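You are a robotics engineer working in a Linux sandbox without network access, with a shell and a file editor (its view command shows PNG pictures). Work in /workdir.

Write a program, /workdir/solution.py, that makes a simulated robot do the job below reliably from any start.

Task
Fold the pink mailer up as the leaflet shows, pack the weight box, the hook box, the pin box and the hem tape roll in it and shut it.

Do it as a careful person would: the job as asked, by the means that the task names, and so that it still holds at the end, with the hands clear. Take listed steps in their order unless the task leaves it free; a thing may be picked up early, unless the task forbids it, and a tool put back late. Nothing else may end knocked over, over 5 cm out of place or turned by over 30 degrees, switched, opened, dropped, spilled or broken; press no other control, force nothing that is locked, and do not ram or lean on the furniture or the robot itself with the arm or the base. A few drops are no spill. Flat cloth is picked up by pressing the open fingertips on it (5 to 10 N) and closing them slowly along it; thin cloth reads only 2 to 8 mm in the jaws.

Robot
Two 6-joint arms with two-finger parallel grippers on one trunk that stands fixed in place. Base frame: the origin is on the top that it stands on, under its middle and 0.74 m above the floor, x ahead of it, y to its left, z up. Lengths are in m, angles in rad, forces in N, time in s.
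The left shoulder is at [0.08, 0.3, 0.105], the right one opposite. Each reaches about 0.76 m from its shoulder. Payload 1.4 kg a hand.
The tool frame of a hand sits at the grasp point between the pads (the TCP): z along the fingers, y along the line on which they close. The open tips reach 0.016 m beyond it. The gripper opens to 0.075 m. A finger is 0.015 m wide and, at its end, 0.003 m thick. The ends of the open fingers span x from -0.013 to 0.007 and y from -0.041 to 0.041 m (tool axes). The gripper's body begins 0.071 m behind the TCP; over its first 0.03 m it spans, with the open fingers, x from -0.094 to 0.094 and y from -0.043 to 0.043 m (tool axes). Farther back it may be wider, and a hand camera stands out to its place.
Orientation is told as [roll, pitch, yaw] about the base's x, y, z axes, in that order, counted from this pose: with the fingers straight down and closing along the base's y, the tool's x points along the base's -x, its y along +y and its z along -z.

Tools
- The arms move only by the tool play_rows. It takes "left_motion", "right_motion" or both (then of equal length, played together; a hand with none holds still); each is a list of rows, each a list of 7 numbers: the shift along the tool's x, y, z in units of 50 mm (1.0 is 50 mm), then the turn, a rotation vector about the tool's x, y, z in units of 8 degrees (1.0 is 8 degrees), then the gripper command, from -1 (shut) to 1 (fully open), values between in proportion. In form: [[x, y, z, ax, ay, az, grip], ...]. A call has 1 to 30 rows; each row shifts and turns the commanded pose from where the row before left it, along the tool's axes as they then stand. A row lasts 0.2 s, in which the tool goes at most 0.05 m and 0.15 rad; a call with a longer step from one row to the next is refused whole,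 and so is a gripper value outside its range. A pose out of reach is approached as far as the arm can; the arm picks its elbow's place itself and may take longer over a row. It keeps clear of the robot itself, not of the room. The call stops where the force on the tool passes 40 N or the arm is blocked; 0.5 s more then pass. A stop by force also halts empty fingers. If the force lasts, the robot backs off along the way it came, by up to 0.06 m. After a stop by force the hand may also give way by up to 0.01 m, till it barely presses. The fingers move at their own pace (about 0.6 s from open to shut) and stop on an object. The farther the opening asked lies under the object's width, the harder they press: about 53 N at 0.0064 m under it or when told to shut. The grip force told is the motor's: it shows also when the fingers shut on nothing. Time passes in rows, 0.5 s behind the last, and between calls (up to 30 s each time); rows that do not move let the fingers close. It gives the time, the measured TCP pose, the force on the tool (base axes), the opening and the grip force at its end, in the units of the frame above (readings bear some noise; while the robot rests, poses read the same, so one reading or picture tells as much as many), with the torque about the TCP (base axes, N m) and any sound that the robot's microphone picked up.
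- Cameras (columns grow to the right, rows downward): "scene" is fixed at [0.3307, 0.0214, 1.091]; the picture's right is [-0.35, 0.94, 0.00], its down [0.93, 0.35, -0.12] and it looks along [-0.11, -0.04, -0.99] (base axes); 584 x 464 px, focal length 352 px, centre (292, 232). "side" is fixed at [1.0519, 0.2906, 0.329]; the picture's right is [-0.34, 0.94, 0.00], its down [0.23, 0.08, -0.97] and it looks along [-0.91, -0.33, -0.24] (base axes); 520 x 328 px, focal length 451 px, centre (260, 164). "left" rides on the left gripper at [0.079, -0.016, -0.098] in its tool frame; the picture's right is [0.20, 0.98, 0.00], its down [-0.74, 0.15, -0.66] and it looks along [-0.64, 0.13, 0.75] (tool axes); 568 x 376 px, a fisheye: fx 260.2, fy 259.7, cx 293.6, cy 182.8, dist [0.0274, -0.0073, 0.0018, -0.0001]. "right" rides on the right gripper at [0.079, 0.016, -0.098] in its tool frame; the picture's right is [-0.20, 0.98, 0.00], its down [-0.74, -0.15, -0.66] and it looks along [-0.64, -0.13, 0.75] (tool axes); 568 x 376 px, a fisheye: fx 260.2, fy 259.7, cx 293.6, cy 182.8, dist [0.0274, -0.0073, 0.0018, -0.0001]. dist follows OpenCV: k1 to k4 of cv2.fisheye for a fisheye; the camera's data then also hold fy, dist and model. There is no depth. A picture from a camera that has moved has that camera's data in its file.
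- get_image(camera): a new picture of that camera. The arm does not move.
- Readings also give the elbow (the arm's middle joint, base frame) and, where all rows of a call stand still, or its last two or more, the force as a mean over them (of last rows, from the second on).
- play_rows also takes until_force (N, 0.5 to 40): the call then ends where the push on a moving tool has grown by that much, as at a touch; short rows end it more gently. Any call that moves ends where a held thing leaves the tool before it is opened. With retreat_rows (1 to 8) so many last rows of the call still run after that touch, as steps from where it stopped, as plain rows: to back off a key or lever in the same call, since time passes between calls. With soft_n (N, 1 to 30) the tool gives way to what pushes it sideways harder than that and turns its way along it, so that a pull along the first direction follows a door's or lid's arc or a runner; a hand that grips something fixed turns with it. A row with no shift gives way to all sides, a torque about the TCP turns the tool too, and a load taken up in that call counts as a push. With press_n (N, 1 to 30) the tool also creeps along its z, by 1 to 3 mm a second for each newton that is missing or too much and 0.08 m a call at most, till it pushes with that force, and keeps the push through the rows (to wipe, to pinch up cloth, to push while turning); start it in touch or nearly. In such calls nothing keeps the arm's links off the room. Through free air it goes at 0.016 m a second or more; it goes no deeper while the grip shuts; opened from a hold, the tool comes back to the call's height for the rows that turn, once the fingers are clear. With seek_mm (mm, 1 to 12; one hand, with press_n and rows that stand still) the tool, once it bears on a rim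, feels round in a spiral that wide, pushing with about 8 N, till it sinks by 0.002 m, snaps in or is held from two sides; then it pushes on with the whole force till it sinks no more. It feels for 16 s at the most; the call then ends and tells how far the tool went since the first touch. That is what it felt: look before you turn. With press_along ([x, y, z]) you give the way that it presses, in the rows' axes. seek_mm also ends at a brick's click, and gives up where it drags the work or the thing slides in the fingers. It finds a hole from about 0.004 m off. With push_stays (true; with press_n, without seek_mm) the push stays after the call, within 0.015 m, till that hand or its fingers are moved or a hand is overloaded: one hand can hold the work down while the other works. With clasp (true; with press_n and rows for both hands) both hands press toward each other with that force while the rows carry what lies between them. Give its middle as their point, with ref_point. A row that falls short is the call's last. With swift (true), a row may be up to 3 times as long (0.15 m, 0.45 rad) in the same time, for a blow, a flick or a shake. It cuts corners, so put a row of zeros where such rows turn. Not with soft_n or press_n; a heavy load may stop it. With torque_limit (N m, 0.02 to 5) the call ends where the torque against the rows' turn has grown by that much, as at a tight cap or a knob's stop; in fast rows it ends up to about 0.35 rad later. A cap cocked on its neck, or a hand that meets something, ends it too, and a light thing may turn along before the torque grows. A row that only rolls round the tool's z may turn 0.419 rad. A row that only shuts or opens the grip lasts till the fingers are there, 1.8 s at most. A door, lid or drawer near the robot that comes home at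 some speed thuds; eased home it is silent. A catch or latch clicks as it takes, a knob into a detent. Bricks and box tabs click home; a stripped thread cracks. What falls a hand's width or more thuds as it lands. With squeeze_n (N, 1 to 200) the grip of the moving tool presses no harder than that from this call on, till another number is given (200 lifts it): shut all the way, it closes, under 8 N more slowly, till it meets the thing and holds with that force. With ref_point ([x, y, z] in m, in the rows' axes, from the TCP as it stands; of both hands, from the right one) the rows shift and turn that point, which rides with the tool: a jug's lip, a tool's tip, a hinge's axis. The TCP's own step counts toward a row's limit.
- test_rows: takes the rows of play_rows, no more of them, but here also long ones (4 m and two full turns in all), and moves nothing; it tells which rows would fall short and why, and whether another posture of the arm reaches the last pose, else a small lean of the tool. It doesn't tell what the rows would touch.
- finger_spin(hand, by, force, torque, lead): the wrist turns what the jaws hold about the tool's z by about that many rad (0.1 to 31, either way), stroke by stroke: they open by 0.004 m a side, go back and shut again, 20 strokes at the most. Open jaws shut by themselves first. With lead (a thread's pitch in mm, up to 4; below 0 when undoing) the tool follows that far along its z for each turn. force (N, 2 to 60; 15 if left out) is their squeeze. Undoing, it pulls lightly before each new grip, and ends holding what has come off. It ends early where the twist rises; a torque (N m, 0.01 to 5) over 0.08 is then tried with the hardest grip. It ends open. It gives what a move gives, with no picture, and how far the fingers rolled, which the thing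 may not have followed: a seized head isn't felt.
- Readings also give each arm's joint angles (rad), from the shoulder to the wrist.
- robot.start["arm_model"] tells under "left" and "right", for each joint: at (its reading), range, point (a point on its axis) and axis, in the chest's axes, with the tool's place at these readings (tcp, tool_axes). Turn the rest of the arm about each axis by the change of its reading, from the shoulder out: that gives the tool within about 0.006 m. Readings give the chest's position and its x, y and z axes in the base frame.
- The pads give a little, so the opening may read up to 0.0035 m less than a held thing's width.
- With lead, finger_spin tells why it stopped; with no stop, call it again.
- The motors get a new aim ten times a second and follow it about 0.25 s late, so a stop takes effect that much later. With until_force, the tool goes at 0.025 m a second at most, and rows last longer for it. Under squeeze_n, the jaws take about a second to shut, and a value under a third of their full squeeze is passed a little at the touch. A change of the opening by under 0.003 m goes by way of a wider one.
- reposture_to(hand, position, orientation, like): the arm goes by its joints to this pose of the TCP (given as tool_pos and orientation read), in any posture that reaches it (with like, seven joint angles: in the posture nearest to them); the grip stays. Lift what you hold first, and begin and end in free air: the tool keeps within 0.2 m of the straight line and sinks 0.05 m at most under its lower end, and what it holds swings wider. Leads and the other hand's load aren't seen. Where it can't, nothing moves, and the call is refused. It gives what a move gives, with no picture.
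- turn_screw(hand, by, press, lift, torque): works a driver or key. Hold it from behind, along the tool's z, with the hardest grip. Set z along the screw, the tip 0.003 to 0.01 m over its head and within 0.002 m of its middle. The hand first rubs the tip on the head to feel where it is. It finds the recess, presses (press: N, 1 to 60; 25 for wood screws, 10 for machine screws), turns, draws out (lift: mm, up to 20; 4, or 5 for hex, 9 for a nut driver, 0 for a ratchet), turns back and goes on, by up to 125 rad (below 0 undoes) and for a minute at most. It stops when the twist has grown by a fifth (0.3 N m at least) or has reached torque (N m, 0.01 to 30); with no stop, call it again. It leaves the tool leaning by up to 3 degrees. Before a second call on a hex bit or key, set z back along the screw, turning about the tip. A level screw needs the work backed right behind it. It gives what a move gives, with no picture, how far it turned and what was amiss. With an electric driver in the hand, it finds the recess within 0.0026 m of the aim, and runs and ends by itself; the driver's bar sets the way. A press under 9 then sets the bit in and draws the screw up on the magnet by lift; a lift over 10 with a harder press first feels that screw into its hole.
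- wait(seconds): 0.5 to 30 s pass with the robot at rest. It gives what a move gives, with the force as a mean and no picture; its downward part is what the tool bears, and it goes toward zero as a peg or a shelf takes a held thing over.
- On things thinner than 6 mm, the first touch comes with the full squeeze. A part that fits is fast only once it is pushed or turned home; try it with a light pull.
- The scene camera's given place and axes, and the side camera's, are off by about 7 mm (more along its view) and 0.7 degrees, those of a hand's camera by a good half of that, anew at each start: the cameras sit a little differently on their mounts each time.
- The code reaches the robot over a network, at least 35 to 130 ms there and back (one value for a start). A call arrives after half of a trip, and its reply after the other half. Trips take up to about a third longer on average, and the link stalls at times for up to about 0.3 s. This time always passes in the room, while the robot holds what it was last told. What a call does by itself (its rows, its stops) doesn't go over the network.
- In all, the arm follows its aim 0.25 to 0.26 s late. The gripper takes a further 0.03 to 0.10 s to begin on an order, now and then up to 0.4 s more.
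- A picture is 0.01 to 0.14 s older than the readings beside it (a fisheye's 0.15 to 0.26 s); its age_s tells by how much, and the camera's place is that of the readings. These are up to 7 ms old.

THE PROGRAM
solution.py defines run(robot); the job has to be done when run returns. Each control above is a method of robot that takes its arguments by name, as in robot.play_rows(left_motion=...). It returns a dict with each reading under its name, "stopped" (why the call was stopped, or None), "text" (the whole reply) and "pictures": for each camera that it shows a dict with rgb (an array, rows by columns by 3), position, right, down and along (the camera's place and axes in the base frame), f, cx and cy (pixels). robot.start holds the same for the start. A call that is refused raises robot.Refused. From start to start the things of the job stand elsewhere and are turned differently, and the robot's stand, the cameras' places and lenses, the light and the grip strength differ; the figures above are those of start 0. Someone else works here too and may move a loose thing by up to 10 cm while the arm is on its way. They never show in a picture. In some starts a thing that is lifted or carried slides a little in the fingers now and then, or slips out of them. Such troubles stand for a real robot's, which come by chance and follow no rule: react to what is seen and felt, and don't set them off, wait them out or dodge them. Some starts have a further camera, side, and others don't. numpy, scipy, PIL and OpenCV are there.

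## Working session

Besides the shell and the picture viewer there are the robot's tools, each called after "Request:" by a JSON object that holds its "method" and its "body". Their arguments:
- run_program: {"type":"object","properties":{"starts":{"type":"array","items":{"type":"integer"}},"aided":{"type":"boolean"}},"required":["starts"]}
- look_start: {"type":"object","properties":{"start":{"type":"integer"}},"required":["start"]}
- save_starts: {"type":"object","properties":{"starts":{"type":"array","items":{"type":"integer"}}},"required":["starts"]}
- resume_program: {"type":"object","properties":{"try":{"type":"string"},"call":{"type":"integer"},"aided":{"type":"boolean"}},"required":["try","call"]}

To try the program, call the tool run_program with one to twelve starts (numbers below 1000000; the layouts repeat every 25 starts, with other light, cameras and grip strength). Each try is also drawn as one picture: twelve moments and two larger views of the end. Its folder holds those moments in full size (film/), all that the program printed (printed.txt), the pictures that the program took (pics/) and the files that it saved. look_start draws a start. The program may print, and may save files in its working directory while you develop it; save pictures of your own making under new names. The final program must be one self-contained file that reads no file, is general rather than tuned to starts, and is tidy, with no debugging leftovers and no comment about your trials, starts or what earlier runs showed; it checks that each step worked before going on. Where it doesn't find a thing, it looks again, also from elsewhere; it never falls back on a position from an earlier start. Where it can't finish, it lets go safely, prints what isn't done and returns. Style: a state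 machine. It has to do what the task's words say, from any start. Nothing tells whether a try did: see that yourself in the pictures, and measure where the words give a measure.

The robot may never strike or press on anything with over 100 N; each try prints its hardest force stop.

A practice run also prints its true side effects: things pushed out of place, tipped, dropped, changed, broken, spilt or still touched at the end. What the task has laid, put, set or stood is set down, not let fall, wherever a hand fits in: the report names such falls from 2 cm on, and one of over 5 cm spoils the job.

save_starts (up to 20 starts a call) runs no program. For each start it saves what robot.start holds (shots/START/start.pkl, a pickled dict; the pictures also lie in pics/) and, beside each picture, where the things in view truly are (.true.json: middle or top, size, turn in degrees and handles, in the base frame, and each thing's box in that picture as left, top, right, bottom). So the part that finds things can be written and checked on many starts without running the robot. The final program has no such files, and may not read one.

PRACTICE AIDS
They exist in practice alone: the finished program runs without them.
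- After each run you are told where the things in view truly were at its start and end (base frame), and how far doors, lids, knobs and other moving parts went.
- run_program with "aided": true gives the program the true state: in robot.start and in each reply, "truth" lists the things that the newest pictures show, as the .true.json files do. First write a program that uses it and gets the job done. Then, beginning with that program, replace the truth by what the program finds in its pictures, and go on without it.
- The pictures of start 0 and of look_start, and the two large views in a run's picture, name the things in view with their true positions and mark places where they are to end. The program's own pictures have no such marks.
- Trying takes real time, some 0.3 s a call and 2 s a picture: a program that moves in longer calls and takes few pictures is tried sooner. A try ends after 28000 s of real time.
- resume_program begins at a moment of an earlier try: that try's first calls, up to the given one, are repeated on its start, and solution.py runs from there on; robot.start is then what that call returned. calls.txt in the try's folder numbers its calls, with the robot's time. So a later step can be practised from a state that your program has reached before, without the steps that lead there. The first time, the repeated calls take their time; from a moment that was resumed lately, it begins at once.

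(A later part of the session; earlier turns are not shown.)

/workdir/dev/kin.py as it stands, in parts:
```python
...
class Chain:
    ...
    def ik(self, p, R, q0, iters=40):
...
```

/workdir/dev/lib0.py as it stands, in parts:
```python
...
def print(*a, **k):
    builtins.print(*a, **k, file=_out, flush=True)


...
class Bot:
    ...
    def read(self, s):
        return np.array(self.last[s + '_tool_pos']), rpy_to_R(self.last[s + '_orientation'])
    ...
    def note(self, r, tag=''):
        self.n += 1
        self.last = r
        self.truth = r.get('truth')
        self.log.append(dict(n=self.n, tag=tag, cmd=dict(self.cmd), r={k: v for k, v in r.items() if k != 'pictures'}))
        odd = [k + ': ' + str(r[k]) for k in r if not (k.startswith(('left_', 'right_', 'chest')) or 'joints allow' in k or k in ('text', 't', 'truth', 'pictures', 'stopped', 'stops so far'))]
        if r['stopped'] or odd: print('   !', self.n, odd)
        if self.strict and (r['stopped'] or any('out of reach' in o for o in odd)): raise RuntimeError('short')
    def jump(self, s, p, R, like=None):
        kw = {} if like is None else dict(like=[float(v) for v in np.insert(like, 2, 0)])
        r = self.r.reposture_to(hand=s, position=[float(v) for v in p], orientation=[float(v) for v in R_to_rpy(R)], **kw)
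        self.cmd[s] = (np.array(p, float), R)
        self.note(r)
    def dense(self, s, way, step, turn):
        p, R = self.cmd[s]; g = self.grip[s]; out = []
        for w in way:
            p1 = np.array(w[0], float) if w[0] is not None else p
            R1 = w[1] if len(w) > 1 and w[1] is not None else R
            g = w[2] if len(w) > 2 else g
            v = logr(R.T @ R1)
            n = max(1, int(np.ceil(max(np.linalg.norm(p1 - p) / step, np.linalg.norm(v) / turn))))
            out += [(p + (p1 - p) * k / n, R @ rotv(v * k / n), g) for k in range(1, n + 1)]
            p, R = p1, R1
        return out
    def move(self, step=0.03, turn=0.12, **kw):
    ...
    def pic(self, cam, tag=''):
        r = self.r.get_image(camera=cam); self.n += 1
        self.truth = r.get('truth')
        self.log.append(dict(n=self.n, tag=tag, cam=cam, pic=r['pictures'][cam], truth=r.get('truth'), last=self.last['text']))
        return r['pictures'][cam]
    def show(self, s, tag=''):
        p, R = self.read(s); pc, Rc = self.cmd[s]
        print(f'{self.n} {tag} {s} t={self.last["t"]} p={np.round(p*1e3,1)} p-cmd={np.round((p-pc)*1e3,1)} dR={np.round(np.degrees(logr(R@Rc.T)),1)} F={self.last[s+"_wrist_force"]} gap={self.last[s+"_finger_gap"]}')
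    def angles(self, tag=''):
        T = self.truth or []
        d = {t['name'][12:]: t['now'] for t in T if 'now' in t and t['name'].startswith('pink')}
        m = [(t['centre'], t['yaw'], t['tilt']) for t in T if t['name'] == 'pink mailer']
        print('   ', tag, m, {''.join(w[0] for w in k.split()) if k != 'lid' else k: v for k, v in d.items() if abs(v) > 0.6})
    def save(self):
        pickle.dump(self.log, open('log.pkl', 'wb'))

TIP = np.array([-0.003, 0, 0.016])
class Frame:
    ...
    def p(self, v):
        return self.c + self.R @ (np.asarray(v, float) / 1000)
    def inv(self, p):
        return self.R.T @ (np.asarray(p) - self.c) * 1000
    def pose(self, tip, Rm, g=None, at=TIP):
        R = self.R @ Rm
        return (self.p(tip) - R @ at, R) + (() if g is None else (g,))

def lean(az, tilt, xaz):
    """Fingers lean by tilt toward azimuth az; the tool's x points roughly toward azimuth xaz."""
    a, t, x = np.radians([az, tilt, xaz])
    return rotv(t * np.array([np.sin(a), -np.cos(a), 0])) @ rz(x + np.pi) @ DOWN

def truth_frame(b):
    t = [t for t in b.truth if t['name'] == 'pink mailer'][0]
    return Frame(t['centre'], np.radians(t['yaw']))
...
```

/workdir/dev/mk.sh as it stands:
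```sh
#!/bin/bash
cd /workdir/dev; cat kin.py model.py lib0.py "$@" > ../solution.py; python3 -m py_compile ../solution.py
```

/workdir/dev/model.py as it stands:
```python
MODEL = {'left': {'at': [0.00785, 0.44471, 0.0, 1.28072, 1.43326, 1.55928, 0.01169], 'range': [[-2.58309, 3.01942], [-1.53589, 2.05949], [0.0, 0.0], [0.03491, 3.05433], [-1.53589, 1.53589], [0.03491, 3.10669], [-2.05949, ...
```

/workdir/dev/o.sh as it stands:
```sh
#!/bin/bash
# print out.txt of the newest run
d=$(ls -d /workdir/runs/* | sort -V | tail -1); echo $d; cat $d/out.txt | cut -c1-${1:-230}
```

```bash
/workdir/dev/o.sh
```

```text
/workdir/runs/011_start4
2  left t=2.9 p=[170.2  96.6  18.6] p-cmd=[ 0.5 -1.7 10.4] dR=[-0.4 -0.1 -0.2] F=[-2.3, 2.0, 9.3] gap=0.0
[-0.9 78.4  5.4]
3  left t=5.6 p=[224.9  34.9  18.8] p-cmd=[-22.6  14.4  10.6] dR=[ 2.7  4.6 -0.9] F=[-4.6, 5.9, 15.5] gap=0.0
     [([0.278, -0.017, 0.002], 45.0, 0)] {}
     [([0.283, -0.022, 0.002], 45.0, 0)] {}
 [-60, -108, -12] [ -62. -111.  -16.] [1.7, -0.8, -0.7]      [([0.283, -0.022, 0.002], 45.0, 0)] {}
 [-60, -108, 0] [ -61. -111.  -10.] [1.1, -0.2, -2.8]      [([0.283, -0.022, 0.002], 45.0, 0)] {'fw': 4.0}
 [-60, -108, 8] [ -62. -111.   -4.] [0.7, 1.6, -3.0]      [([0.283, -0.022, 0.004], 45.0, 2)] {'fw': 4.8, 'bw': 1.9}
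 [-60, -108, 16] [ -61. -111.    3.] [0.3, -1.2, -2.6]      [([0.283, -0.022, 0.005], 45.0, 4)] {'fw': 5.7, 'bw': 3.5}
 [-60, -108, 24] [ -62. -111.   11.] [0.3, -0.5, -2.9]      [([0.283, -0.022, 0.008], 45.0, 5)] {'fw': 6.5, 'row': 0.8, 'bw': 5.4}
hold [-60, -92, 34] [ -60. -108.   24.] [1.7, -3.6, -2.0]      [([0.282, -0.022, 0.011], 45.0, 8)] {'fw': 9.5, 'row': 1.3, 'bw': 8.4}
release [-60, -107, 9] [ -62. -112.    8.] [-0.6, 0.2, -0.4]      [([0.283, -0.022, 0.008], 45.0, 5)] {'fw': 4.7, 'row': 1.2, 'bw': 5.4}
    later [([0.283, -0.022, 0.008], 45.0, 5)] {'fw': 4.7, 'row': 1.2, 'bw': 5.4}
hold [-60, -70, 46] [-61. -91.  34.] [4.8, -5.0, -1.8]      [([0.277, -0.02, 0.015], 42.0, 12)] {'fw': 12.5, 'row': 2.0, 'bw': 11.9}
release [-60, -107, 9] [ -66. -109.    7.] [-1.8, -0.6, -1.3]      [([0.28, -0.023, 0.007], 42.0, 5)] {'fw': 4.2, 'row': 1.1, 'bw': 5.0}
    later [([0.28, -0.023, 0.007], 42.0, 5)] {'fw': 4.2, 'row': 1.1, 'bw': 5.0}
hold [-60, -46, 46] [-61. -70.  33.] [3.9, -4.5, -1.0]      [([0.27, -0.018, 0.017], 38.0, 14)] {'fw': 14.5, 'row': 2.3, 'bw': 13.8}
release [-60, -107, 9] [ -66. -108.    6.] [-1.7, -0.5, -0.4]      [([0.275, -0.023, 0.006], 38.0, 4)] {'fw': 3.3, 'bw': 3.9}
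    later [([0.275, -0.023, 0.006], 38.0, 4)] {'fw': 3.3, 'bw': 3.9}
hold [-60, -24, 34] [-92. -43.  18.] [0.2, -8.0, 0.1]      [([0.251, 0.004, 0.007], 20.0, 5)] {'fw': 12.8, 'row': 1.2, 'bw': 5.2}
release [-60, -107, 9] [ -66. -106.    8.] [0.1, -0.5, -0.1]      [([0.274, -0.013, 0.002], 30.0, 0)] {}
    later [([0.274, -0.013, 0.002], 30.0, 0)] {}
hold [-60, -12, 12] [-59. -16.  12.] [0.1, -0.2, 0.4]      [([0.274, -0.013, 0.002], 30.0, 0)] {}
release [-60, -107, 9] [ -62. -104.   12.] [-1.1, 0.8, 0.5]      [([0.274, -0.013, 0.002], 30.0, 0)] {}
    later [([0.274, -0.013, 0.002], 30.0, 0)] {}
```

```bash
cd /workdir/dev; which gcc cc g++ clang; python3 -c "import mujoco" 2>&1 | tail -1; pip list 2>/dev/null | head -30
cat > e4.py <<'EOF'
def run(robot):
    b=Bot(robot); b.truth=robot.start['truth']
    f=round(robot.start['pictures']['scene']['f'])
    tilts={548:[8,16],484:[25,65],543:[12,35],536:[55,20]}[f]
    try:
        F=truth_frame(b)
        RL=lean(-130,30,70)
        b.jump('left',*F.pose([60,0,80],RL)); b.move(left=[F.pose([60,0,40],RL,-1),F.pose([60,0,-12],RL,-1)]); b.show('left')
        A=np.array([-0.003,-0.039,0.016])
        for i,t in enumerate(tilts):
            print('tilt',t)
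            R=lean(90,t,180) if t<50 else lean(70,t,170)
            def st(*tips,step=0.01):
                b.move(right=[F.pose(tip,R,1,at=A) for tip in tips],step=step); p,Rr=b.read('right'); print(tips[-1],np.round(F.inv(p+Rr@A)),b.last['right_wrist_force'],end=' '); b.angles()
            if i==0: b.jump('right',*F.pose([-60,-142,30],R,at=A))
            else: st([-60,-142,30],step=0.03)
            st([-60,-142,-6],[-60,-100,-5]); b.pic('right')
            st([-60,-100,10],step=0.003)
            st([-60,-100,15],step=0.003)
            st([-60,-100,25],step=0.003)
    finally:
        b.save()
EOF
./mk.sh e4.py; cat > o.sh <<'EOF'
#!/bin/bash
# print out.txt of the newest n runs
for d in $(ls -d /workdir/runs/* | sort -V | tail -${1:-1}); do echo $d; cat $d/out.txt | cut -c1-${2:-230}; done
EOF
```

```text
which: no gcc in (/usr/local/sbin:/usr/local/bin:/usr/sbin:/usr/bin:/sbin:/bin)
which: no cc in (/usr/local/sbin:/usr/local/bin:/usr/sbin:/usr/bin:/sbin:/bin)
which: no g++ in (/usr/local/sbin:/usr/local/bin:/usr/sbin:/usr/bin:/sbin:/bin)
which: no clang in (/usr/local/sbin:/usr/local/bin:/usr/sbin:/usr/bin:/sbin:/bin)
```

Request:
{"method": "run_program", "body": {"starts": [4,20,2,7], "aided": true}}

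```text
start 4: the program crashed; ended at 3 s after 2 calls; force stops 1, the hardest at 40 N; side effects: none; picture: runs/012_start4/film.png
truly, at the start (base frame, m): pink mailer middle [0.233, 0.035, 0.002], turned 45.0 degrees; weight box middle [0.544, 0.328, 0.014], turned -137.0 degrees; pink mailer inside top [0.231, 0.038, 0.003], turned 45.0 degrees; hook box middle [0.465, 0.264, 0.015], turned -144.0 degrees; pin box middle [0.593, 0.267, 0.014], turned -139.0 degrees; hem tape roll middle [0.514, 0.202, 0.015], turned -141.0 degrees; pink mailer right inner wall middle [0.376, 0.178, 0.002], turned to 0.0 degrees (shut 90.0, open 0.0); notions order tray middle [0.529, 0.265, 0.005], turned -141.0 degrees; pink mailer right wall top middle [0.351, 0.153, 0.002], turned to 0.0 degrees (shut 90.0, open 0.0); pink mailer right back ear middle [0.253, 0.19, 0.002], turned to 0.0 degrees (shut 90.0, open 0.0); pink mailer right outer wall middle [0.326, 0.128, 0.002], turned to 0.0 degrees (shut 90.0, open 0.0); pink mailer right lid wing middle [0.176, 0.25, 0.002], turned to 0.0 degrees (shut 90.0, open 0.0); pink mailer right front ear middle [0.388, 0.055, 0.002], turned to -0.0 degrees (shut 90.0, open 0.0); pink mailer left front ear middle [0.213, -0.119, 0.002], turned to -0.0 degrees (shut 90.0, open 0.0); pink mailer front wall middle [0.301, -0.033, 0.002], turned to 0.0 degrees (shut 90.0, open 0.0); pink mailer back wall middle [0.165, 0.104, 0.002], turned to -0.0 degrees (shut 90.0, open 0.0)
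truly, at the end (base frame, m): pink mailer middle [0.235, 0.035, 0.002], turned 45.0 degrees; weight box middle [0.544, 0.328, 0.014], turned -137.0 degrees; pink mailer inside top [0.232, 0.038, 0.003], turned 45.0 degrees; hook box middle [0.465, 0.264, 0.015], turned -144.0 degrees; pin box middle [0.593, 0.267, 0.014], turned -139.0 degrees; hem tape roll middle [0.514, 0.202, 0.015], turned -141.0 degrees; pink mailer right outer wall middle [0.327, 0.128, 0.002], turned to 0.0 degrees (shut 90.0, open 0.0); pink mailer back wall middle [0.166, 0.104, 0.002], turned to 0.0 degrees (shut 90.0, open 0.0); pink mailer right back ear middle [0.255, 0.19, 0.002], turned to 0.0 degrees (shut 90.0, open 0.0); pink mailer right wall top middle [0.353, 0.153, 0.002], turned to -0.0 degrees (shut 90.0, open 0.0); pink mailer front wall middle [0.303, -0.033, 0.002], turned to 0.1 degrees (shut 90.0, open 0.0); pink mailer right front ear middle [0.389, 0.055, 0.002], turned to 0.0 degrees (shut 90.0, open 0.0); pink mailer right inner wall middle [0.378, 0.178, 0.002], turned to -0.0 degrees (shut 90.0, open 0.0); pink mailer right lid wing middle [0.177, 0.25, 0.002], turned to 0.0 degrees (shut 90.0, open 0.0); pink mailer lid middle [0.099, 0.171, 0.002], turned to -0.0 degrees (shut 90.0, open 0.0); pink mailer left outer wall middle [0.142, -0.057, 0.002], turned to 0.1 degrees (shut 90.0, open 0.0)
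truly, parts that move: pink mailer right inner wall turns from 90 (shut) to 0 (open) degrees: 0 at the start, 0 to 0 on the way, -0 at the end; pink mailer right wall top turns from 90 (shut) to 0 (open) degrees: 0 at the start, 0 to 0 on the way, -0 at the end; pink mailer right back ear turns from 90 (shut) to 0 (open) degrees: 0 at the start, 0 to 0 on the way, 0 at the end; pink mailer right outer wall turns from 90 (shut) to 0 (open) degrees: 0 at the start, 0 to 0 on the way, 0 at the end; pink mailer right lid wing turns from 90 (shut) to 0 (open) degrees: 0 at the start, 0 to 0 on the way, 0 at the end; pink mailer right front ear turns from 90 (shut) to 0 (open) degrees: -0 at the start, -0 to -0 on the way, 0 at the end; pink mailer left front ear turns from 90 (shut) to 0 (open) degrees: -0 at the start, -0 to -0 on the way, -0 at the end; pink mailer front wall turns from 90 (shut) to 0 (open) degrees: 0 at the start, 0 to 0.1 on the way, 0.1 at the end
Traceback (most recent call last):
  File "solution.py", line 180, in run
    b.jump('left',*F.pose([60,0,80],RL)); b.move(left=[F.pose([60,0,40],RL,-1),F.pose([60,0,-12],RL,-1)]); b.show('left')
                                          ~~~~~~^^^^^^^^^^^^^^^^^^^^^^^^^^^^^^^^^^^^^^^^^^^^^^^^^^^^^^^^^
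  File "solution.py", line 132, in move
    self.note(self.r.play_rows(**args, **kw))
    ~~~~~~~~~^^^^^^^^^^^^^^^^^^^^^^^^^^^^^^^^
  File "solution.py", line 98, in note
    if self.strict and (r['stopped'] or any('out of reach' in o for o in odd)): raise RuntimeError('short')
                                                                                ^^^^^^^^^^^^^^^^^^^^^^^^^^^
RuntimeError: short

start 20: the program crashed; ended at 15 s after 10 calls; force stops 1, the hardest at 40 N; side effects: hem mailer is still touched; hem mailer front is still touched; picture: runs/012_start20/film.png
truly, at the start (base frame, m): pink mailer middle [0.233, 0.035, 0.002], turned 45.0 degrees; weight box middle [0.329, 0.392, 0.014], turned -44.0 degrees; pink mailer inside top [0.231, 0.038, 0.003], turned 45.0 degrees; hook box middle [0.398, 0.316, 0.015], turned -51.0 degrees; pin box middle [0.387, 0.444, 0.014], turned -46.0 degrees; hem tape roll middle [0.456, 0.369, 0.015], turned -48.0 degrees; notions order tray middle [0.392, 0.38, 0.005], turned -48.0 degrees; pink mailer right inner wall middle [0.376, 0.178, 0.002], turned to 0.0 degrees (shut 90.0, open 0.0); pink mailer right wall top middle [0.351, 0.153, 0.002], turned to 0.0 degrees (shut 90.0, open 0.0); pink mailer right back ear middle [0.253, 0.19, 0.002], turned to 0.0 degrees (shut 90.0, open 0.0); pink mailer right outer wall middle [0.326, 0.128, 0.002], turned to 0.0 degrees (shut 90.0, open 0.0); pink mailer right lid wing middle [0.176, 0.25, 0.002], turned to 0.0 degrees (shut 90.0, open 0.0); pink mailer right front ear middle [0.388, 0.055, 0.002], turned to -0.0 degrees (shut 90.0, open 0.0); pink mailer left front ear middle [0.213, -0.119, 0.002], turned to -0.0 degrees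 (shut 90.0, open 0.0); pink mailer front wall middle [0.301, -0.033, 0.002], turned to 0.0 degrees (shut 90.0, open 0.0); pink mailer back wall middle [0.165, 0.104, 0.002], turned to -0.0 degrees (shut 90.0, open 0.0)
truly, at the end (base frame, m): pink mailer middle [0.232, 0.035, 0.002], turned 44.0 degrees; weight box middle [0.329, 0.392, 0.014], turned -44.0 degrees; pink mailer inside top [0.23, 0.038, 0.003], turned 44.0 degrees; hook box middle [0.398, 0.316, 0.015], turned -51.0 degrees; pin box middle [0.387, 0.444, 0.014], turned -46.0 degrees; hem tape roll middle [0.456, 0.369, 0.015], turned -48.0 degrees; pink mailer right outer wall middle [0.326, 0.127, 0.002], turned to 0.0 degrees (shut 90.0, open 0.0); pink mailer front wall middle [0.3, -0.033, 0.002], turned to 0.0 degrees (shut 90.0, open 0.0); pink mailer left front ear middle [0.21, -0.119, 0.002], turned to 0.0 degrees (shut 90.0, open 0.0); pink mailer right wall top middle [0.352, 0.152, 0.002], turned to -0.0 degrees (shut 90.0, open 0.0); pink mailer right back ear middle [0.254, 0.19, 0.002], turned to 0.0 degrees (shut 90.0, open 0.0); pink mailer back wall middle [0.165, 0.105, 0.002], turned to 0.0 degrees (shut 90.0, open 0.0); pink mailer right front ear middle [0.387, 0.054, 0.002], turned to 0.0 degrees (shut 90.0, open 0.0); pink mailer right inner wall middle [0.377, 0.177, 0.002], turned to -0.0 degrees (shut 90.0, open 0.0); pink mailer left outer wall middle [0.139, -0.056, 0.002], turned to 0.1 degrees (shut 90.0, open 0.0); pink mailer left wall top middle [0.113, -0.081, 0.002], turned to -0.0 degrees (shut 90.0, open 0.0)
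truly, parts that move: pink mailer right inner wall turns from 90 (shut) to 0 (open) degrees: 0 at the start, 0 to 0 on the way, -0 at the end; pink mailer right wall top turns from 90 (shut) to 0 (open) degrees: 0 at the start, 0 to 0 on the way, -0 at the end; pink mailer right back ear turns from 90 (shut) to 0 (open) degrees: 0 at the start, 0 to 0 on the way, 0 at the end; pink mailer right outer wall turns from 90 (shut) to 0 (open) degrees: 0 at the start, 0 to 0 on the way, 0 at the end; pink mailer right lid wing turns from 90 (shut) to 0 (open) degrees: 0 at the start, 0 to 0 on the way, 0 at the end; pink mailer right front ear turns from 90 (shut) to 0 (open) degrees: -0 at the start, -0 to -0 on the way, 0 at the end; pink mailer left front ear turns from 90 (shut) to 0 (open) degrees: -0 at the start, -0 to -0 on the way, 0 at the end; pink mailer front wall turns from 90 (shut) to 0 (open) degrees: 0 at the start, 0 to 0.1 on the way, 0 at the end
Traceback (most recent call last):
  File "solution.py", line 189, in run
    st([-60,-142,-6],[-60,-100,-5]); b.pic('right')
    ~~^^^^^^^^^^^^^^^^^^^^^^^^^^^^^
  File "solution.py", line 186, in st
    b.move(right=[F.pose(tip,R,1,at=A) for tip in tips],step=step); p,Rr=b.read('right'); print(tips[-1],np.round(F.inv(p+Rr@A)),b.last['right_wrist_force'],end=' '); b.angles()
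    ~~~~~~^^^^^^^^^^^^^^^^^^^^^^^^^^^^^^^^^^^^^^^^^^^^^^^^^^^^^^^^
  File "solution.py", line 132, in move
    self.note(self.r.play_rows(**args, **kw))
    ~~~~~~~~~^^^^^^^^^^^^^^^^^^^^^^^^^^^^^^^^
  File "solution.py", line 98, in note
    if self.strict and (r['stopped'] or any('out of reach' in o for o in odd)): raise RuntimeError('short')
                                                                                ^^^^^^^^^^^^^^^^^^^^^^^^^^^
RuntimeError: short

start 2: the program crashed; ended at 3 s after 2 calls; force stops 1, the hardest at 40 N; side effects: none; picture: runs/012_start2/film.png
truly, at the start (base frame, m): pink mailer middle [0.233, 0.035, 0.002], turned 45.0 degrees; weight box middle [0.445, 0.403, 0.014], turned 135.0 degrees; pink mailer inside top [0.231, 0.038, 0.003], turned 45.0 degrees; hook box middle [0.378, 0.48, 0.015], turned 128.0 degrees; pin box middle [0.386, 0.352, 0.014], turned 133.0 degrees; hem tape roll middle [0.318, 0.428, 0.015], turned 131.0 degrees; pink mailer left front ear middle [0.213, -0.119, 0.002], turned to -0.0 degrees (shut 90.0, open 0.0); pink mailer front wall middle [0.301, -0.033, 0.002], turned to 0.0 degrees (shut 90.0, open 0.0); notions order tray middle [0.382, 0.416, 0.005], turned 131.0 degrees; leaflet middle [-0.072, 0.437, 0.133], turned 46.0 degrees; pink mailer left outer wall middle [0.141, -0.057, 0.002], turned to 0.0 degrees (shut 90.0, open 0.0); pink mailer right front ear middle [0.388, 0.055, 0.002], turned to -0.0 degrees (shut 90.0, open 0.0); pink mailer left wall top middle [0.115, -0.083, 0.002], turned to 0.0 degrees (shut 90.0, open 0.0); pink mailer left inner wall middle [0.09, -0.108, 0.002], turned to 0.0 degrees (shut 90.0, open 0.0); pink mailer right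 lid wing middle [0.176, 0.25, 0.002], turned to 0.0 degrees (shut 90.0, open 0.0); thread guide post middle [0.573, 0.587, 0.027], turned 45.0 degrees
truly, at the end (base frame, m): pink mailer middle [0.234, 0.035, 0.002], turned 45.0 degrees; weight box middle [0.445, 0.403, 0.014], turned 135.0 degrees; pink mailer inside top [0.231, 0.038, 0.003], turned 45.0 degrees; hook box middle [0.378, 0.48, 0.015], turned 128.0 degrees; pin box middle [0.386, 0.352, 0.014], turned 133.0 degrees; hem tape roll middle [0.318, 0.428, 0.015], turned 131.0 degrees; pink mailer right outer wall middle [0.326, 0.128, 0.002], turned to 0.0 degrees (shut 90.0, open 0.0); pink mailer right wall top middle [0.352, 0.153, 0.002], turned to -0.0 degrees (shut 90.0, open 0.0); pink mailer right back ear middle [0.254, 0.19, 0.002], turned to 0.0 degrees (shut 90.0, open 0.0); pink mailer back wall middle [0.165, 0.104, 0.002], turned to 0.0 degrees (shut 90.0, open 0.0); pink mailer right front ear middle [0.388, 0.055, 0.002], turned to 0.0 degrees (shut 90.0, open 0.0); pink mailer front wall middle [0.302, -0.033, 0.002], turned to 0.0 degrees (shut 90.0, open 0.0); pink mailer right inner wall middle [0.377, 0.178, 0.002], turned to -0.0 degrees (shut 90.0, open 0.0); pink mailer right lid wing middle [0.176, 0.25, 0.002], turned to 0.0 degrees (shut 90.0, open 0.0); pink mailer left outer wall middle [0.141, -0.057, 0.002], turned to -0.0 degrees (shut 90.0, open 0.0); pink mailer lid middle [0.098, 0.171, 0.002], turned to 0.0 degrees (shut 90.0, open 0.0)
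truly, parts that move: pink mailer left front ear turns from 90 (shut) to 0 (open) degrees: -0 at the start, -0 to -0 on the way, -0 at the end; pink mailer front wall turns from 90 (shut) to 0 (open) degrees: 0 at the start, 0 to 0 on the way, 0 at the end; pink mailer left outer wall turns from 90 (shut) to 0 (open) degrees: 0 at the start, 0 to 0 on the way, -0 at the end; pink mailer right front ear turns from 90 (shut) to 0 (open) degrees: -0 at the start, -0 to -0 on the way, 0 at the end; pink mailer left wall top turns from 90 (shut) to 0 (open) degrees: 0 at the start, 0 to 0 on the way, 0 at the end; pink mailer left inner wall turns from 90 (shut) to 0 (open) degrees: 0 at the start, 0 to 0 on the way, 0 at the end; pink mailer right lid wing turns from 90 (shut) to 0 (open) degrees: 0 at the start, 0 to 0 on the way, 0 at the end; pink mailer right outer wall turns from 90 (shut) to 0 (open) degrees: 0 at the start, 0 to 0 on the way, 0 at the end
Traceback (most recent call last):
  File "solution.py", line 180, in run
    b.jump('left',*F.pose([60,0,80],RL)); b.move(left=[F.pose([60,0,40],RL,-1),F.pose([60,0,-12],RL,-1)]); b.show('left')
                                          ~~~~~~^^^^^^^^^^^^^^^^^^^^^^^^^^^^^^^^^^^^^^^^^^^^^^^^^^^^^^^^^
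  File "solution.py", line 132, in move
    self.note(self.r.play_rows(**args, **kw))
    ~~~~~~~~~^^^^^^^^^^^^^^^^^^^^^^^^^^^^^^^^
  File "solution.py", line 98, in note
    if self.strict and (r['stopped'] or any('out of reach' in o for o in odd)): raise RuntimeError('short')
                                                                                ^^^^^^^^^^^^^^^^^^^^^^^^^^^
RuntimeError: short

start 7: the program crashed; ended at 7 s after 4 calls; force stops 1, the hardest at 40 N; side effects: hem mailer is still touched; picture: runs/012_start7/film.png
truly, at the start (base frame, m): pink mailer middle [0.233, 0.035, 0.002], turned 45.0 degrees; weight box middle [0.317, 0.442, 0.014], turned -54.0 degrees; pink mailer inside top [0.231, 0.038, 0.003], turned 45.0 degrees; hook box middle [0.371, 0.355, 0.015], turned -61.0 degrees; pin box middle [0.384, 0.483, 0.014], turned -56.0 degrees; hem tape roll middle [0.438, 0.397, 0.015], turned -58.0 degrees; pink mailer left front ear middle [0.213, -0.119, 0.002], turned to -0.0 degrees (shut 90.0, open 0.0); leaflet middle [-0.06, 0.479, 0.133], turned 51.0 degrees; notions order tray middle [0.377, 0.419, 0.005], turned -58.0 degrees; pink mailer front wall middle [0.301, -0.033, 0.002], turned to 0.0 degrees (shut 90.0, open 0.0); pink mailer left outer wall middle [0.141, -0.057, 0.002], turned to 0.0 degrees (shut 90.0, open 0.0); pink mailer right front ear middle [0.388, 0.055, 0.002], turned to -0.0 degrees (shut 90.0, open 0.0); pink mailer left wall top middle [0.115, -0.083, 0.002], turned to 0.0 degrees (shut 90.0, open 0.0); pink mailer left inner wall middle [0.09, -0.108, 0.002], turned to 0.0 degrees (shut 90.0, open 0.0); thread guide post middle [0.573, 0.587, 0.027], turned 45.0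 degrees; pink mailer right lid wing middle [0.176, 0.25, 0.002], turned to 0.0 degrees (shut 90.0, open 0.0)
truly, at the end (base frame, m): pink mailer middle [0.233, 0.035, 0.002], turned 45.0 degrees; weight box middle [0.317, 0.442, 0.014], turned -54.0 degrees; pink mailer inside top [0.231, 0.038, 0.003], turned 45.0 degrees; hook box middle [0.371, 0.355, 0.015], turned -61.0 degrees; pin box middle [0.384, 0.483, 0.014], turned -56.0 degrees; hem tape roll middle [0.438, 0.397, 0.015], turned -58.0 degrees; pink mailer right outer wall middle [0.326, 0.128, 0.002], turned to 0.0 degrees (shut 90.0, open 0.0); pink mailer front wall middle [0.301, -0.033, 0.002], turned to 0.0 degrees (shut 90.0, open 0.0); pink mailer left front ear middle [0.213, -0.12, 0.002], turned to -0.0 degrees (shut 90.0, open 0.0); pink mailer right wall top middle [0.351, 0.153, 0.002], turned to -0.0 degrees (shut 90.0, open 0.0); pink mailer right back ear middle [0.254, 0.19, 0.002], turned to 0.0 degrees (shut 90.0, open 0.0); pink mailer back wall middle [0.165, 0.104, 0.002], turned to 0.0 degrees (shut 90.0, open 0.0); pink mailer right front ear middle [0.388, 0.055, 0.002], turned to 0.0 degrees (shut 90.0, open 0.0); pink mailer right inner wall middle [0.376, 0.178, 0.002], turned to -0.0 degrees (shut 90.0, open 0.0); pink mailer left outer wall middle [0.141, -0.057, 0.002], turned to 0.0 degrees (shut 90.0, open 0.0); pink mailer left wall top middle [0.115, -0.083, 0.002], turned to -0.0 degrees (shut 90.0, open 0.0)
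truly, parts that move: pink mailer left front ear turns from 90 (shut) to 0 (open) degrees: -0 at the start, -0 to -0 on the way, -0 at the end; pink mailer front wall turns from 90 (shut) to 0 (open) degrees: 0 at the start, 0 to 0 on the way, 0 at the end; pink mailer left outer wall turns from 90 (shut) to 0 (open) degrees: 0 at the start, 0 to 0 on the way, 0 at the end; pink mailer right front ear turns from 90 (shut) to 0 (open) degrees: -0 at the start, -0 to -0 on the way, 0 at the end; pink mailer left wall top turns from 90 (shut) to 0 (open) degrees: 0 at the start, 0 to 0 on the way, -0 at the end; pink mailer left inner wall turns from 90 (shut) to 0 (open) degrees: 0 at the start, 0 to 0 on the way, 0 at the end; pink mailer right lid wing turns from 90 (shut) to 0 (open) degrees: 0 at the start, 0 to 0 on the way, 0 at the end; pink mailer right outer wall turns from 90 (shut) to 0 (open) degrees: 0 at the start, 0 to 0 on the way, 0 at the end
Traceback (most recent call last):
  File "solution.py", line 189, in run
    st([-60,-142,-6],[-60,-100,-5]); b.pic('right')
    ~~^^^^^^^^^^^^^^^^^^^^^^^^^^^^^
  File "solution.py", line 186, in st
    b.move(right=[F.pose(tip,R,1,at=A) for tip in tips],step=step); p,Rr=b.read('right'); print(tips[-1],np.round(F.inv(p+Rr@A)),b.last['right_wrist_force'],end=' '); b.angles()
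    ~~~~~~^^^^^^^^^^^^^^^^^^^^^^^^^^^^^^^^^^^^^^^^^^^^^^^^^^^^^^^^
  File "solution.py", line 132, in move
    self.note(self.r.play_rows(**args, **kw))
    ~~~~~~~~~^^^^^^^^^^^^^^^^^^^^^^^^^^^^^^^^
  File "solution.py", line 98, in note
    if self.strict and (r['stopped'] or any('out of reach' in o for o in odd)): raise RuntimeError('short')
                                                                                ^^^^^^^^^^^^^^^^^^^^^^^^^^^
RuntimeError: short
```

```bash
/workdir/dev/o.sh 4
```

```text
/workdir/runs/012_start2
   ! 2 ['stopped in row 4 (left hand): the force on the tool passed its limit at 40 N (the readings are from after the stop); the commanded pose is now the measured one']
/workdir/runs/012_start4
   ! 2 ['stopped in row 4 (left hand): the force on the tool passed its limit at 40 N (the readings are from after the stop); the commanded pose is now the measured one']
/workdir/runs/012_start7
2  left t=3.4 p=[276.2  86.5  19.2] p-cmd=[ 2.7 -1.2 18.8] dR=[-0.6 -0.1  0.3] F=[-1.0, 5.3, 16.6] gap=0.0
tilt 55
   ! 4 ['stopped in row 9 (right hand): the force on the tool passed its limit at 40 N (the readings are from after the stop); the commanded pose is now the measured one']
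/workdir/runs/012_start20
2  left t=2.6 p=[274.9  86.6  21.6] p-cmd=[ 1.4 -1.1 21.2] dR=[-0.5 -0.5  0.5] F=[-2.2, 5.2, 19.0] gap=0.0
tilt 25
[-60, -100, -5] [ -55. -128.    2.] [3.6, -3.7, 6.5]      [([0.233, 0.035, 0.002], 45.0, 0)] {}
[-60, -100, 10] [ -57. -124.    4.] [4.5, -3.7, -0.9]      [([0.233, 0.035, 0.002], 45.0, 0)] {}
[-60, -100, 15] [ -60. -107.    8.] [1.2, 0.4, -0.7]      [([0.232, 0.035, 0.002], 44.0, 0)] {}
[-60, -100, 25] [ -63. -106.   18.] [0.7, -0.7, -0.7]      [([0.232, 0.035, 0.002], 44.0, 0)] {}
tilt 65
[-60, -142, 30] [ -60. -142.   30.] [-1.3, -0.5, -0.7]      [([0.232, 0.035, 0.002], 44.0, 0)] {}
   ! 10 ['stopped in row 9 (right hand): the force on the tool passed its limit at 40 N (the readings are from after the stop); the commanded pose is now the measured one']
```

```bash
cd /workdir/dev; python3 - <<'EOF'
s=open('lib0.py').read()
s=s.replace("""            g = w[2] if len(w) > 2 else g
""","""            g = w[2] if len(w) > 2 and w[2] is not None else g
            st = w[3] if len(w) > 3 else step
""").replace("np.linalg.norm(p1 - p) / step","np.linalg.norm(p1 - p) / st")
s=s.replace("""    def pose(self, tip, Rm, g=None, at=TIP):
        R = self.R @ Rm
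        return (self.p(tip) - R @ at, R) + (() if g is None else (g,))""","""    def pose(self, tip, Rm, g=None, at=TIP, v=None):
        R = self.R @ Rm
        return (self.p(tip) - R @ at, R, g) + (() if v is None else (v / 1000,))""")
open('lib0.py','w').write(s)
EOF
cat > e4.py <<'EOF'
def run(robot):
    b=Bot(robot); b.truth=robot.start['truth']
    try:
        F=truth_frame(b)
        RL=lean(-130,30,70)
        b.jump('left',*F.pose([60,0,80],RL)[:2]); b.move(left=[F.pose([60,0,16],RL,-1),F.pose([60,0,-12],RL,-1,v=3)]); b.show('left')
        for i,(t,g) in enumerate([(6,1),(14,1),(18,-1),(58,1)]):
            print('tilt',t,g)
            A=np.array([-0.003,-0.039,0.016]) if g>0 else np.array([-0.003,-0.002,0.016])
            R=lean(90,t,180) if t<50 else lean(72,t,165)
            def st(*tips):
                b.move(right=[F.pose(tip[:3],R,g,at=A,v=tip[3]) for tip in tips]); p,Rr=b.read('right'); print(tips[-1],np.round(F.inv(p+Rr@A)),b.last['right_wrist_force'],end=' '); b.angles()
            if i==0: b.jump('right',*F.pose([-60,-142,30],R,at=A)[:2])
            st([-60,-142,30,30],[-60,-142,8,20],[-60,-142,-6,3],[-60,-102,-5,4]); b.pic('right')
            st([-60,-102,8,2])
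            st([-60,-102,14,2])
            st([-60,-102,24,3])
    finally:
        b.save()
EOF
./mk.sh e4.py
```

```text
(no output)
```

Request:
{"method": "run_program", "body": {"starts": [4], "aided": true}}

```text
start 4: the program ran to its end; ended at 43 s after 23 calls; force stops 0; side effects: hem mailer is still touched; picture: runs/013_start4/film.png
truly, at the start (base frame, m): pink mailer middle [0.233, 0.035, 0.002], turned 45.0 degrees; weight box middle [0.544, 0.328, 0.014], turned -137.0 degrees; pink mailer inside top [0.231, 0.038, 0.003], turned 45.0 degrees; hook box middle [0.465, 0.264, 0.015], turned -144.0 degrees; pin box middle [0.593, 0.267, 0.014], turned -139.0 degrees; hem tape roll middle [0.514, 0.202, 0.015], turned -141.0 degrees; pink mailer right inner wall middle [0.376, 0.178, 0.002], turned to 0.0 degrees (shut 90.0, open 0.0); notions order tray middle [0.529, 0.265, 0.005], turned -141.0 degrees; pink mailer right wall top middle [0.351, 0.153, 0.002], turned to 0.0 degrees (shut 90.0, open 0.0); pink mailer right back ear middle [0.253, 0.19, 0.002], turned to 0.0 degrees (shut 90.0, open 0.0); pink mailer right outer wall middle [0.326, 0.128, 0.002], turned to 0.0 degrees (shut 90.0, open 0.0); pink mailer right lid wing middle [0.176, 0.25, 0.002], turned to 0.0 degrees (shut 90.0, open 0.0); pink mailer right front ear middle [0.388, 0.055, 0.002], turned to -0.0 degrees (shut 90.0, open 0.0); pink mailer left front ear middle [0.213, -0.119, 0.002], turned to -0.0 degrees (shut 90.0, open 0.0); pink mailer front wall middle [0.301, -0.033, 0.002], turned to 0.0 degrees (shut 90.0, open 0.0); pink mailer back wall middle [0.165, 0.104, 0.002], turned to -0.0 degrees (shut 90.0, open 0.0)
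truly, at the end (base frame, m): pink mailer middle [0.225, 0.037, 0.002], turned 38.0 degrees; weight box middle [0.544, 0.328, 0.014], turned -137.0 degrees; pink mailer inside top [0.222, 0.04, 0.003], turned 38.0 degrees; hook box middle [0.465, 0.264, 0.015], turned -144.0 degrees; pin box middle [0.593, 0.267, 0.014], turned -139.0 degrees; hem tape roll middle [0.514, 0.202, 0.015], turned -141.0 degrees; pink mailer right outer wall middle [0.328, 0.118, 0.002], turned to 0.0 degrees (shut 90.0, open 0.0); pink mailer front wall middle [0.285, -0.038, 0.002], turned to 0.5 degrees (shut 90.0, open 0.0); pink mailer left front ear middle [0.187, -0.114, 0.002], turned to 0.0 degrees (shut 90.0, open 0.0); pink mailer right wall top middle [0.356, 0.141, 0.002], turned to -0.0 degrees (shut 90.0, open 0.0); pink mailer right back ear middle [0.263, 0.189, 0.002], turned to 0.0 degrees (shut 90.0, open 0.0); pink mailer back wall middle [0.165, 0.113, 0.002], turned to 0.0 degrees (shut 90.0, open 0.0); pink mailer right front ear middle [0.381, 0.039, 0.002], turned to 0.0 degrees (shut 90.0, open 0.0); pink mailer right inner wall middle [0.383, 0.163, 0.002], turned to -0.0 degrees (shut 90.0, open 0.0); pink mailer left outer wall middle [0.122, -0.044, 0.002], turned to -0.0 degrees (shut 90.0, open 0.0); pink mailer left wall top middle [0.094, -0.066, 0.002], turned to 0.0 degrees (shut 90.0, open 0.0)
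truly, parts that move: pink mailer right inner wall turns from 90 (shut) to 0 (open) degrees: 0 at the start, 0 to 0 on the way, -0 at the end; pink mailer right wall top turns from 90 (shut) to 0 (open) degrees: 0 at the start, 0 to 0 on the way, -0 at the end; pink mailer right back ear turns from 90 (shut) to 0 (open) degrees: 0 at the start, 0 to 0 on the way, 0 at the end; pink mailer right outer wall turns from 90 (shut) to 0 (open) degrees: 0 at the start, 0 to 0 on the way, 0 at the end; pink mailer right lid wing turns from 90 (shut) to 0 (open) degrees: 0 at the start, 0 to 0 on the way, 0 at the end; pink mailer right front ear turns from 90 (shut) to 0 (open) degrees: -0 at the start, -0 to -0 on the way, 0 at the end; pink mailer left front ear turns from 90 (shut) to 0 (open) degrees: -0 at the start, -0 to -0 on the way, 0 at the end; pink mailer front wall turns from 90 (shut) to 0 (open) degrees: 0 at the start, 0 to 3.7 on the way, 0.5 at the end
```

```bash
/workdir/dev/o.sh 1
```

```text
/workdir/runs/013_start4
2  left t=4.4 p=[275.   87.7  15.7] p-cmd=[ 1.5 -0.  15.3] dR=[ 0.  -0.2  0.2] F=[-0.4, 3.7, 13.2] gap=0.0
tilt 6 1
[-60, -102, -5, 4] [ -59. -122.    1.] [2.8, -3.7, 1.4]      [([0.233, 0.035, 0.002], 45.0, 0)] {}
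[-60, -102, 8, 2] [ -63. -119.    5.] [0.2, -2.7, -1.2]      [([0.231, 0.036, 0.002], 43.0, 0)] {'fw': 3.0}
[-60, -102, 14, 2] [ -62. -106.    9.] [0.0, -0.3, -0.8]      [([0.231, 0.036, 0.002], 43.0, 0)] {'fw': 1.1}
[-60, -102, 24, 3] [ -63. -106.   18.] [-0.2, -0.8, -1.6]      [([0.231, 0.036, 0.002], 43.0, 0)] {'fw': 1.1}
tilt 14 1
[-60, -102, -5, 4] [ -56. -124.    1.] [4.7, -3.0, 4.9]      [([0.231, 0.036, 0.002], 43.0, 0)] {'fw': 1.1}
[-60, -102, 8, 2] [ -58. -120.    2.] [2.3, -2.5, -0.8]      [([0.231, 0.036, 0.002], 43.0, 0)] {'fw': 1.2}
[-60, -102, 14, 2] [ -62. -117.    5.] [1.0, -2.3, -2.5]      [([0.23, 0.036, 0.002], 42.0, 0)] {'fw': 3.7}
[-60, -102, 24, 3] [ -62. -106.   17.] [-0.3, -0.5, -1.5]      [([0.228, 0.036, 0.002], 41.0, 0)] {}
tilt 18 -1
[-60, -102, -5, 4] [ -54. -118.   -0.] [4.6, -3.6, 6.1]      [([0.228, 0.036, 0.002], 41.0, 0)] {}
[-60, -102, 8, 2] [ -55. -118.    1.] [4.3, -1.2, -0.8]      [([0.228, 0.036, 0.002], 41.0, 0)] {}
[-60, -102, 14, 2] [ -63. -106.    6.] [1.5, 0.4, -0.5]      [([0.228, 0.036, 0.002], 41.0, 0)] {}
[-60, -102, 24, 3] [ -64. -105.   16.] [0.2, -0.8, -1.2]      [([0.228, 0.036, 0.002], 41.0, 0)] {}
tilt 58 1
[-60, -102, -5, 4] [ -52. -118.   -1.] [6.0, -6.2, 4.2]      [([0.228, 0.036, 0.002], 41.0, 0)] {}
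[-60, -102, 8, 2] [ -53. -118.    0.] [3.7, -3.4, 0.3]      [([0.228, 0.036, 0.002], 41.0, 0)] {}
[-60, -102, 14, 2] [ -56. -115.    2.] [2.3, -2.7, -2.0]      [([0.226, 0.037, 0.002], 39.0, 0)] {'fw': 2.6}
[-60, -102, 24, 3] [ -63. -105.   16.] [-0.1, 0.2, -1.8]      [([0.225, 0.037, 0.002], 38.0, 0)] {}
```

```bash
cd /workdir/dev; cat > e5.py <<'EOF'
def run(robot):
    b=Bot(robot); b.truth=robot.start['truth']
    try:
        F=truth_frame(b)
        RL=lean(-120,25,60)
        b.jump('left',*F.pose([-40,0,80],RL)[:2]); b.move(left=[F.pose([-40,0,16],RL,-1),F.pose([-40,0,-14],RL,-1,v=3)]); b.show('left')
        A=np.array([-0.003,0.039,0.016]); R=lean(0,14,-90); g=1
        print(R[:,1])
        def st(*tips):
            b.move(right=[F.pose(tip[:3],R,g,at=A,v=tip[3]) for tip in tips]); p,Rr=b.read('right'); print(np.round(tips[-1]),np.round(F.inv(p+Rr@A)),b.last['right_wrist_force'],end=' '); b.angles()
        b.jump('right',*F.pose([-250,0,30],R,at=A)[:2])
        st([-250,0,8,20],[-250,0,-6,3],[-208,0,-5,4]); b.pic('right')
        def arc(a,r=110,v=4): return [-98-r*np.cos(np.radians(a)),0,r*np.sin(np.radians(a)),v]
        for a in [5,10,15,20,25,30,35,40]: st(arc(a))
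        b.pic('side')
        st(arc(40,150,10))
        b.note(robot.wait(seconds=2)); b.angles('later')
    finally:
        b.save()
EOF
./mk.sh e5.py; python3 - <<'EOF'
import sys,os; os.chdir('/workdir/dev'); exec(open('kin.py').read()+open('model.py').read()+open('lib0.py').read())
c=Chain(MODEL['right'],np.array([0,0,.105]))
F=Frame([0.2333,0.0354],np.radians(45)); A=np.array([-0.003,0.039,0.016])
R=lean(0,14,-90); builtins.print(R)
for t in [[-250,0,30],[-208,0,0],[-180,0,70]]:
    p,Rr,_=F.pose(t,R,at=A); q,e=c.ik(p,Rr,c.at,100); builtins.print(np.round(q,2),round(e,4))
EOF
```

```text
[[-2.15448931e-16 -9.70295726e-01  2.41921896e-01]
 [-1.00000000e+00  2.22044605e-16  0.00000000e+00]
 [-5.37174517e-17 -2.41921896e-01 -9.70295726e-01]]
[ 1.77 -0.34  2.41  0.93  1.77 -0.6 ] 0.0
[ 1.6  -0.19  2.43  0.73  1.75 -0.77] 0.0001
[ 1.52 -0.19  2.14  1.01  1.73 -0.85] 0.0
```

Request:
{"method": "run_program", "body": {"starts": [4], "aided": true}}

```text
start 4: the program crashed; ended at 6 s after 3 calls; force stops 0; side effects: hem mailer is still touched; picture: runs/014_start4/film.png
truly, at the start (base frame, m): pink mailer middle [0.233, 0.035, 0.002], turned 45.0 degrees; weight box middle [0.544, 0.328, 0.014], turned -137.0 degrees; pink mailer inside top [0.231, 0.038, 0.003], turned 45.0 degrees; hook box middle [0.465, 0.264, 0.015], turned -144.0 degrees; pin box middle [0.593, 0.267, 0.014], turned -139.0 degrees; hem tape roll middle [0.514, 0.202, 0.015], turned -141.0 degrees; pink mailer right inner wall middle [0.376, 0.178, 0.002], turned to 0.0 degrees (shut 90.0, open 0.0); notions order tray middle [0.529, 0.265, 0.005], turned -141.0 degrees; pink mailer right wall top middle [0.351, 0.153, 0.002], turned to 0.0 degrees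 (shut 90.0, open 0.0); pink mailer right back ear middle [0.253, 0.19, 0.002], turned to 0.0 degrees (shut 90.0, open 0.0); pink mailer right outer wall middle [0.326, 0.128, 0.002], turned to 0.0 degrees (shut 90.0, open 0.0); pink mailer right lid wing middle [0.176, 0.25, 0.002], turned to 0.0 degrees (shut 90.0, open 0.0); pink mailer right front ear middle [0.388, 0.055, 0.002], turned to -0.0 degrees (shut 90.0, open 0.0); pink mailer left front ear middle [0.213, -0.119, 0.002], turned to -0.0 degrees (shut 90.0, open 0.0); pink mailer front wall middle [0.301, -0.033, 0.002], turned to 0.0 degrees (shut 90.0, open 0.0); pink mailer back wall middle [0.165, 0.104, 0.002], turned to -0.0 degrees (shut 90.0, open 0.0)
truly, at the end (base frame, m): pink mailer middle [0.234, 0.035, 0.002], turned 45.0 degrees; weight box middle [0.544, 0.328, 0.014], turned -137.0 degrees; pink mailer inside top [0.231, 0.038, 0.003], turned 45.0 degrees; hook box middle [0.465, 0.264, 0.015], turned -144.0 degrees; pin box middle [0.593, 0.267, 0.014], turned -139.0 degrees; hem tape roll middle [0.514, 0.202, 0.015], turned -141.0 degrees; pink mailer left outer wall middle [0.141, -0.057, 0.002], turned to 0.0 degrees (shut 90.0, open 0.0); pink mailer back wall middle [0.166, 0.104, 0.002], turned to -0.0 degrees (shut 90.0, open 0.0); pink mailer front wall middle [0.302, -0.033, 0.002], turned to 0.0 degrees (shut 90.0, open 0.0); pink mailer left back ear middle [0.079, 0.015, 0.002], turned to 0.0 degrees (shut 90.0, open 0.0); pink mailer left wall top middle [0.116, -0.083, 0.002], turned to -0.0 degrees (shut 90.0, open 0.0); pink mailer left front ear middle [0.214, -0.119, 0.002], turned to 0.0 degrees (shut 90.0, open 0.0); pink mailer left inner wall middle [0.091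, -0.108, 0.002], turned to -0.0 degrees (shut 90.0, open 0.0); pink mailer right outer wall middle [0.326, 0.128, 0.002], turned to 0.0 degrees (shut 90.0, open 0.0); pink mailer lid middle [0.098, 0.171, 0.002], turned to 0.0 degrees (shut 90.0, open 0.0); pink mailer right back ear middle [0.254, 0.19, 0.002], turned to 0.0 degrees (shut 90.0, open 0.0)
truly, parts that move: pink mailer right inner wall turns from 90 (shut) to 0 (open) degrees: 0 at the start, 0 to 0 on the way, 0 at the end; pink mailer right wall top turns from 90 (shut) to 0 (open) degrees: 0 at the start, 0 to 0 on the way, 0 at the end; pink mailer right back ear turns from 90 (shut) to 0 (open) degrees: 0 at the start, 0 to 0 on the way, 0 at the end; pink mailer right outer wall turns from 90 (shut) to 0 (open) degrees: 0 at the start, 0 to 0 on the way, 0 at the end; pink mailer right lid wing turns from 90 (shut) to 0 (open) degrees: 0 at the start, 0 to 0 on the way, 0 at the end; pink mailer right front ear turns from 90 (shut) to 0 (open) degrees: -0 at the start, -0 to -0 on the way, -0 at the end; pink mailer left front ear turns from 90 (shut) to 0 (open) degrees: -0 at the start, -0 to -0 on the way, 0 at the end; pink mailer front wall turns from 90 (shut) to 0 (open) degrees: 0 at the start, 0 to 0 on the way, 0 at the end
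Traceback (most recent call last):
  File "solution.py", line 184, in run
    b.jump('right',*F.pose([-250,0,30],R,at=A)[:2])
    ~~~~~~^^^^^^^^^^^^^^^^^^^^^^^^^^^^^^^^^^^^^^^^^
  File "solution.py", line 103, in jump
    self.note(r)
    ~~~~~~~~~^^^
  File "solution.py", line 98, in note
    if self.strict and (r['stopped'] or any('out of reach' in o for o in odd)): raise RuntimeError('short')
                                                                                ^^^^^^^^^^^^^^^^^^^^^^^^^^^
RuntimeError: short
```

```bash
/workdir/dev/o.sh 1
```

```text
/workdir/runs/014_start4
2  left t=4.6 p=[203.2  15.4  17.7] p-cmd=[ 0.9 -0.5 18.5] dR=[-0.5 -0.1  0.2] F=[-2.7, 4.7, 14.8] gap=0.0
[-9.70295726e-01  2.22044605e-16 -2.41921896e-01]
   ! 3 ['the left forearm leant on something, up to 39 N: ', 'hardest press of base, trunk or arm so far: 33 N', 'stopped (left hand): the arm was blocked (forearm on the other arm); the commanded pose is now the measured one']
```

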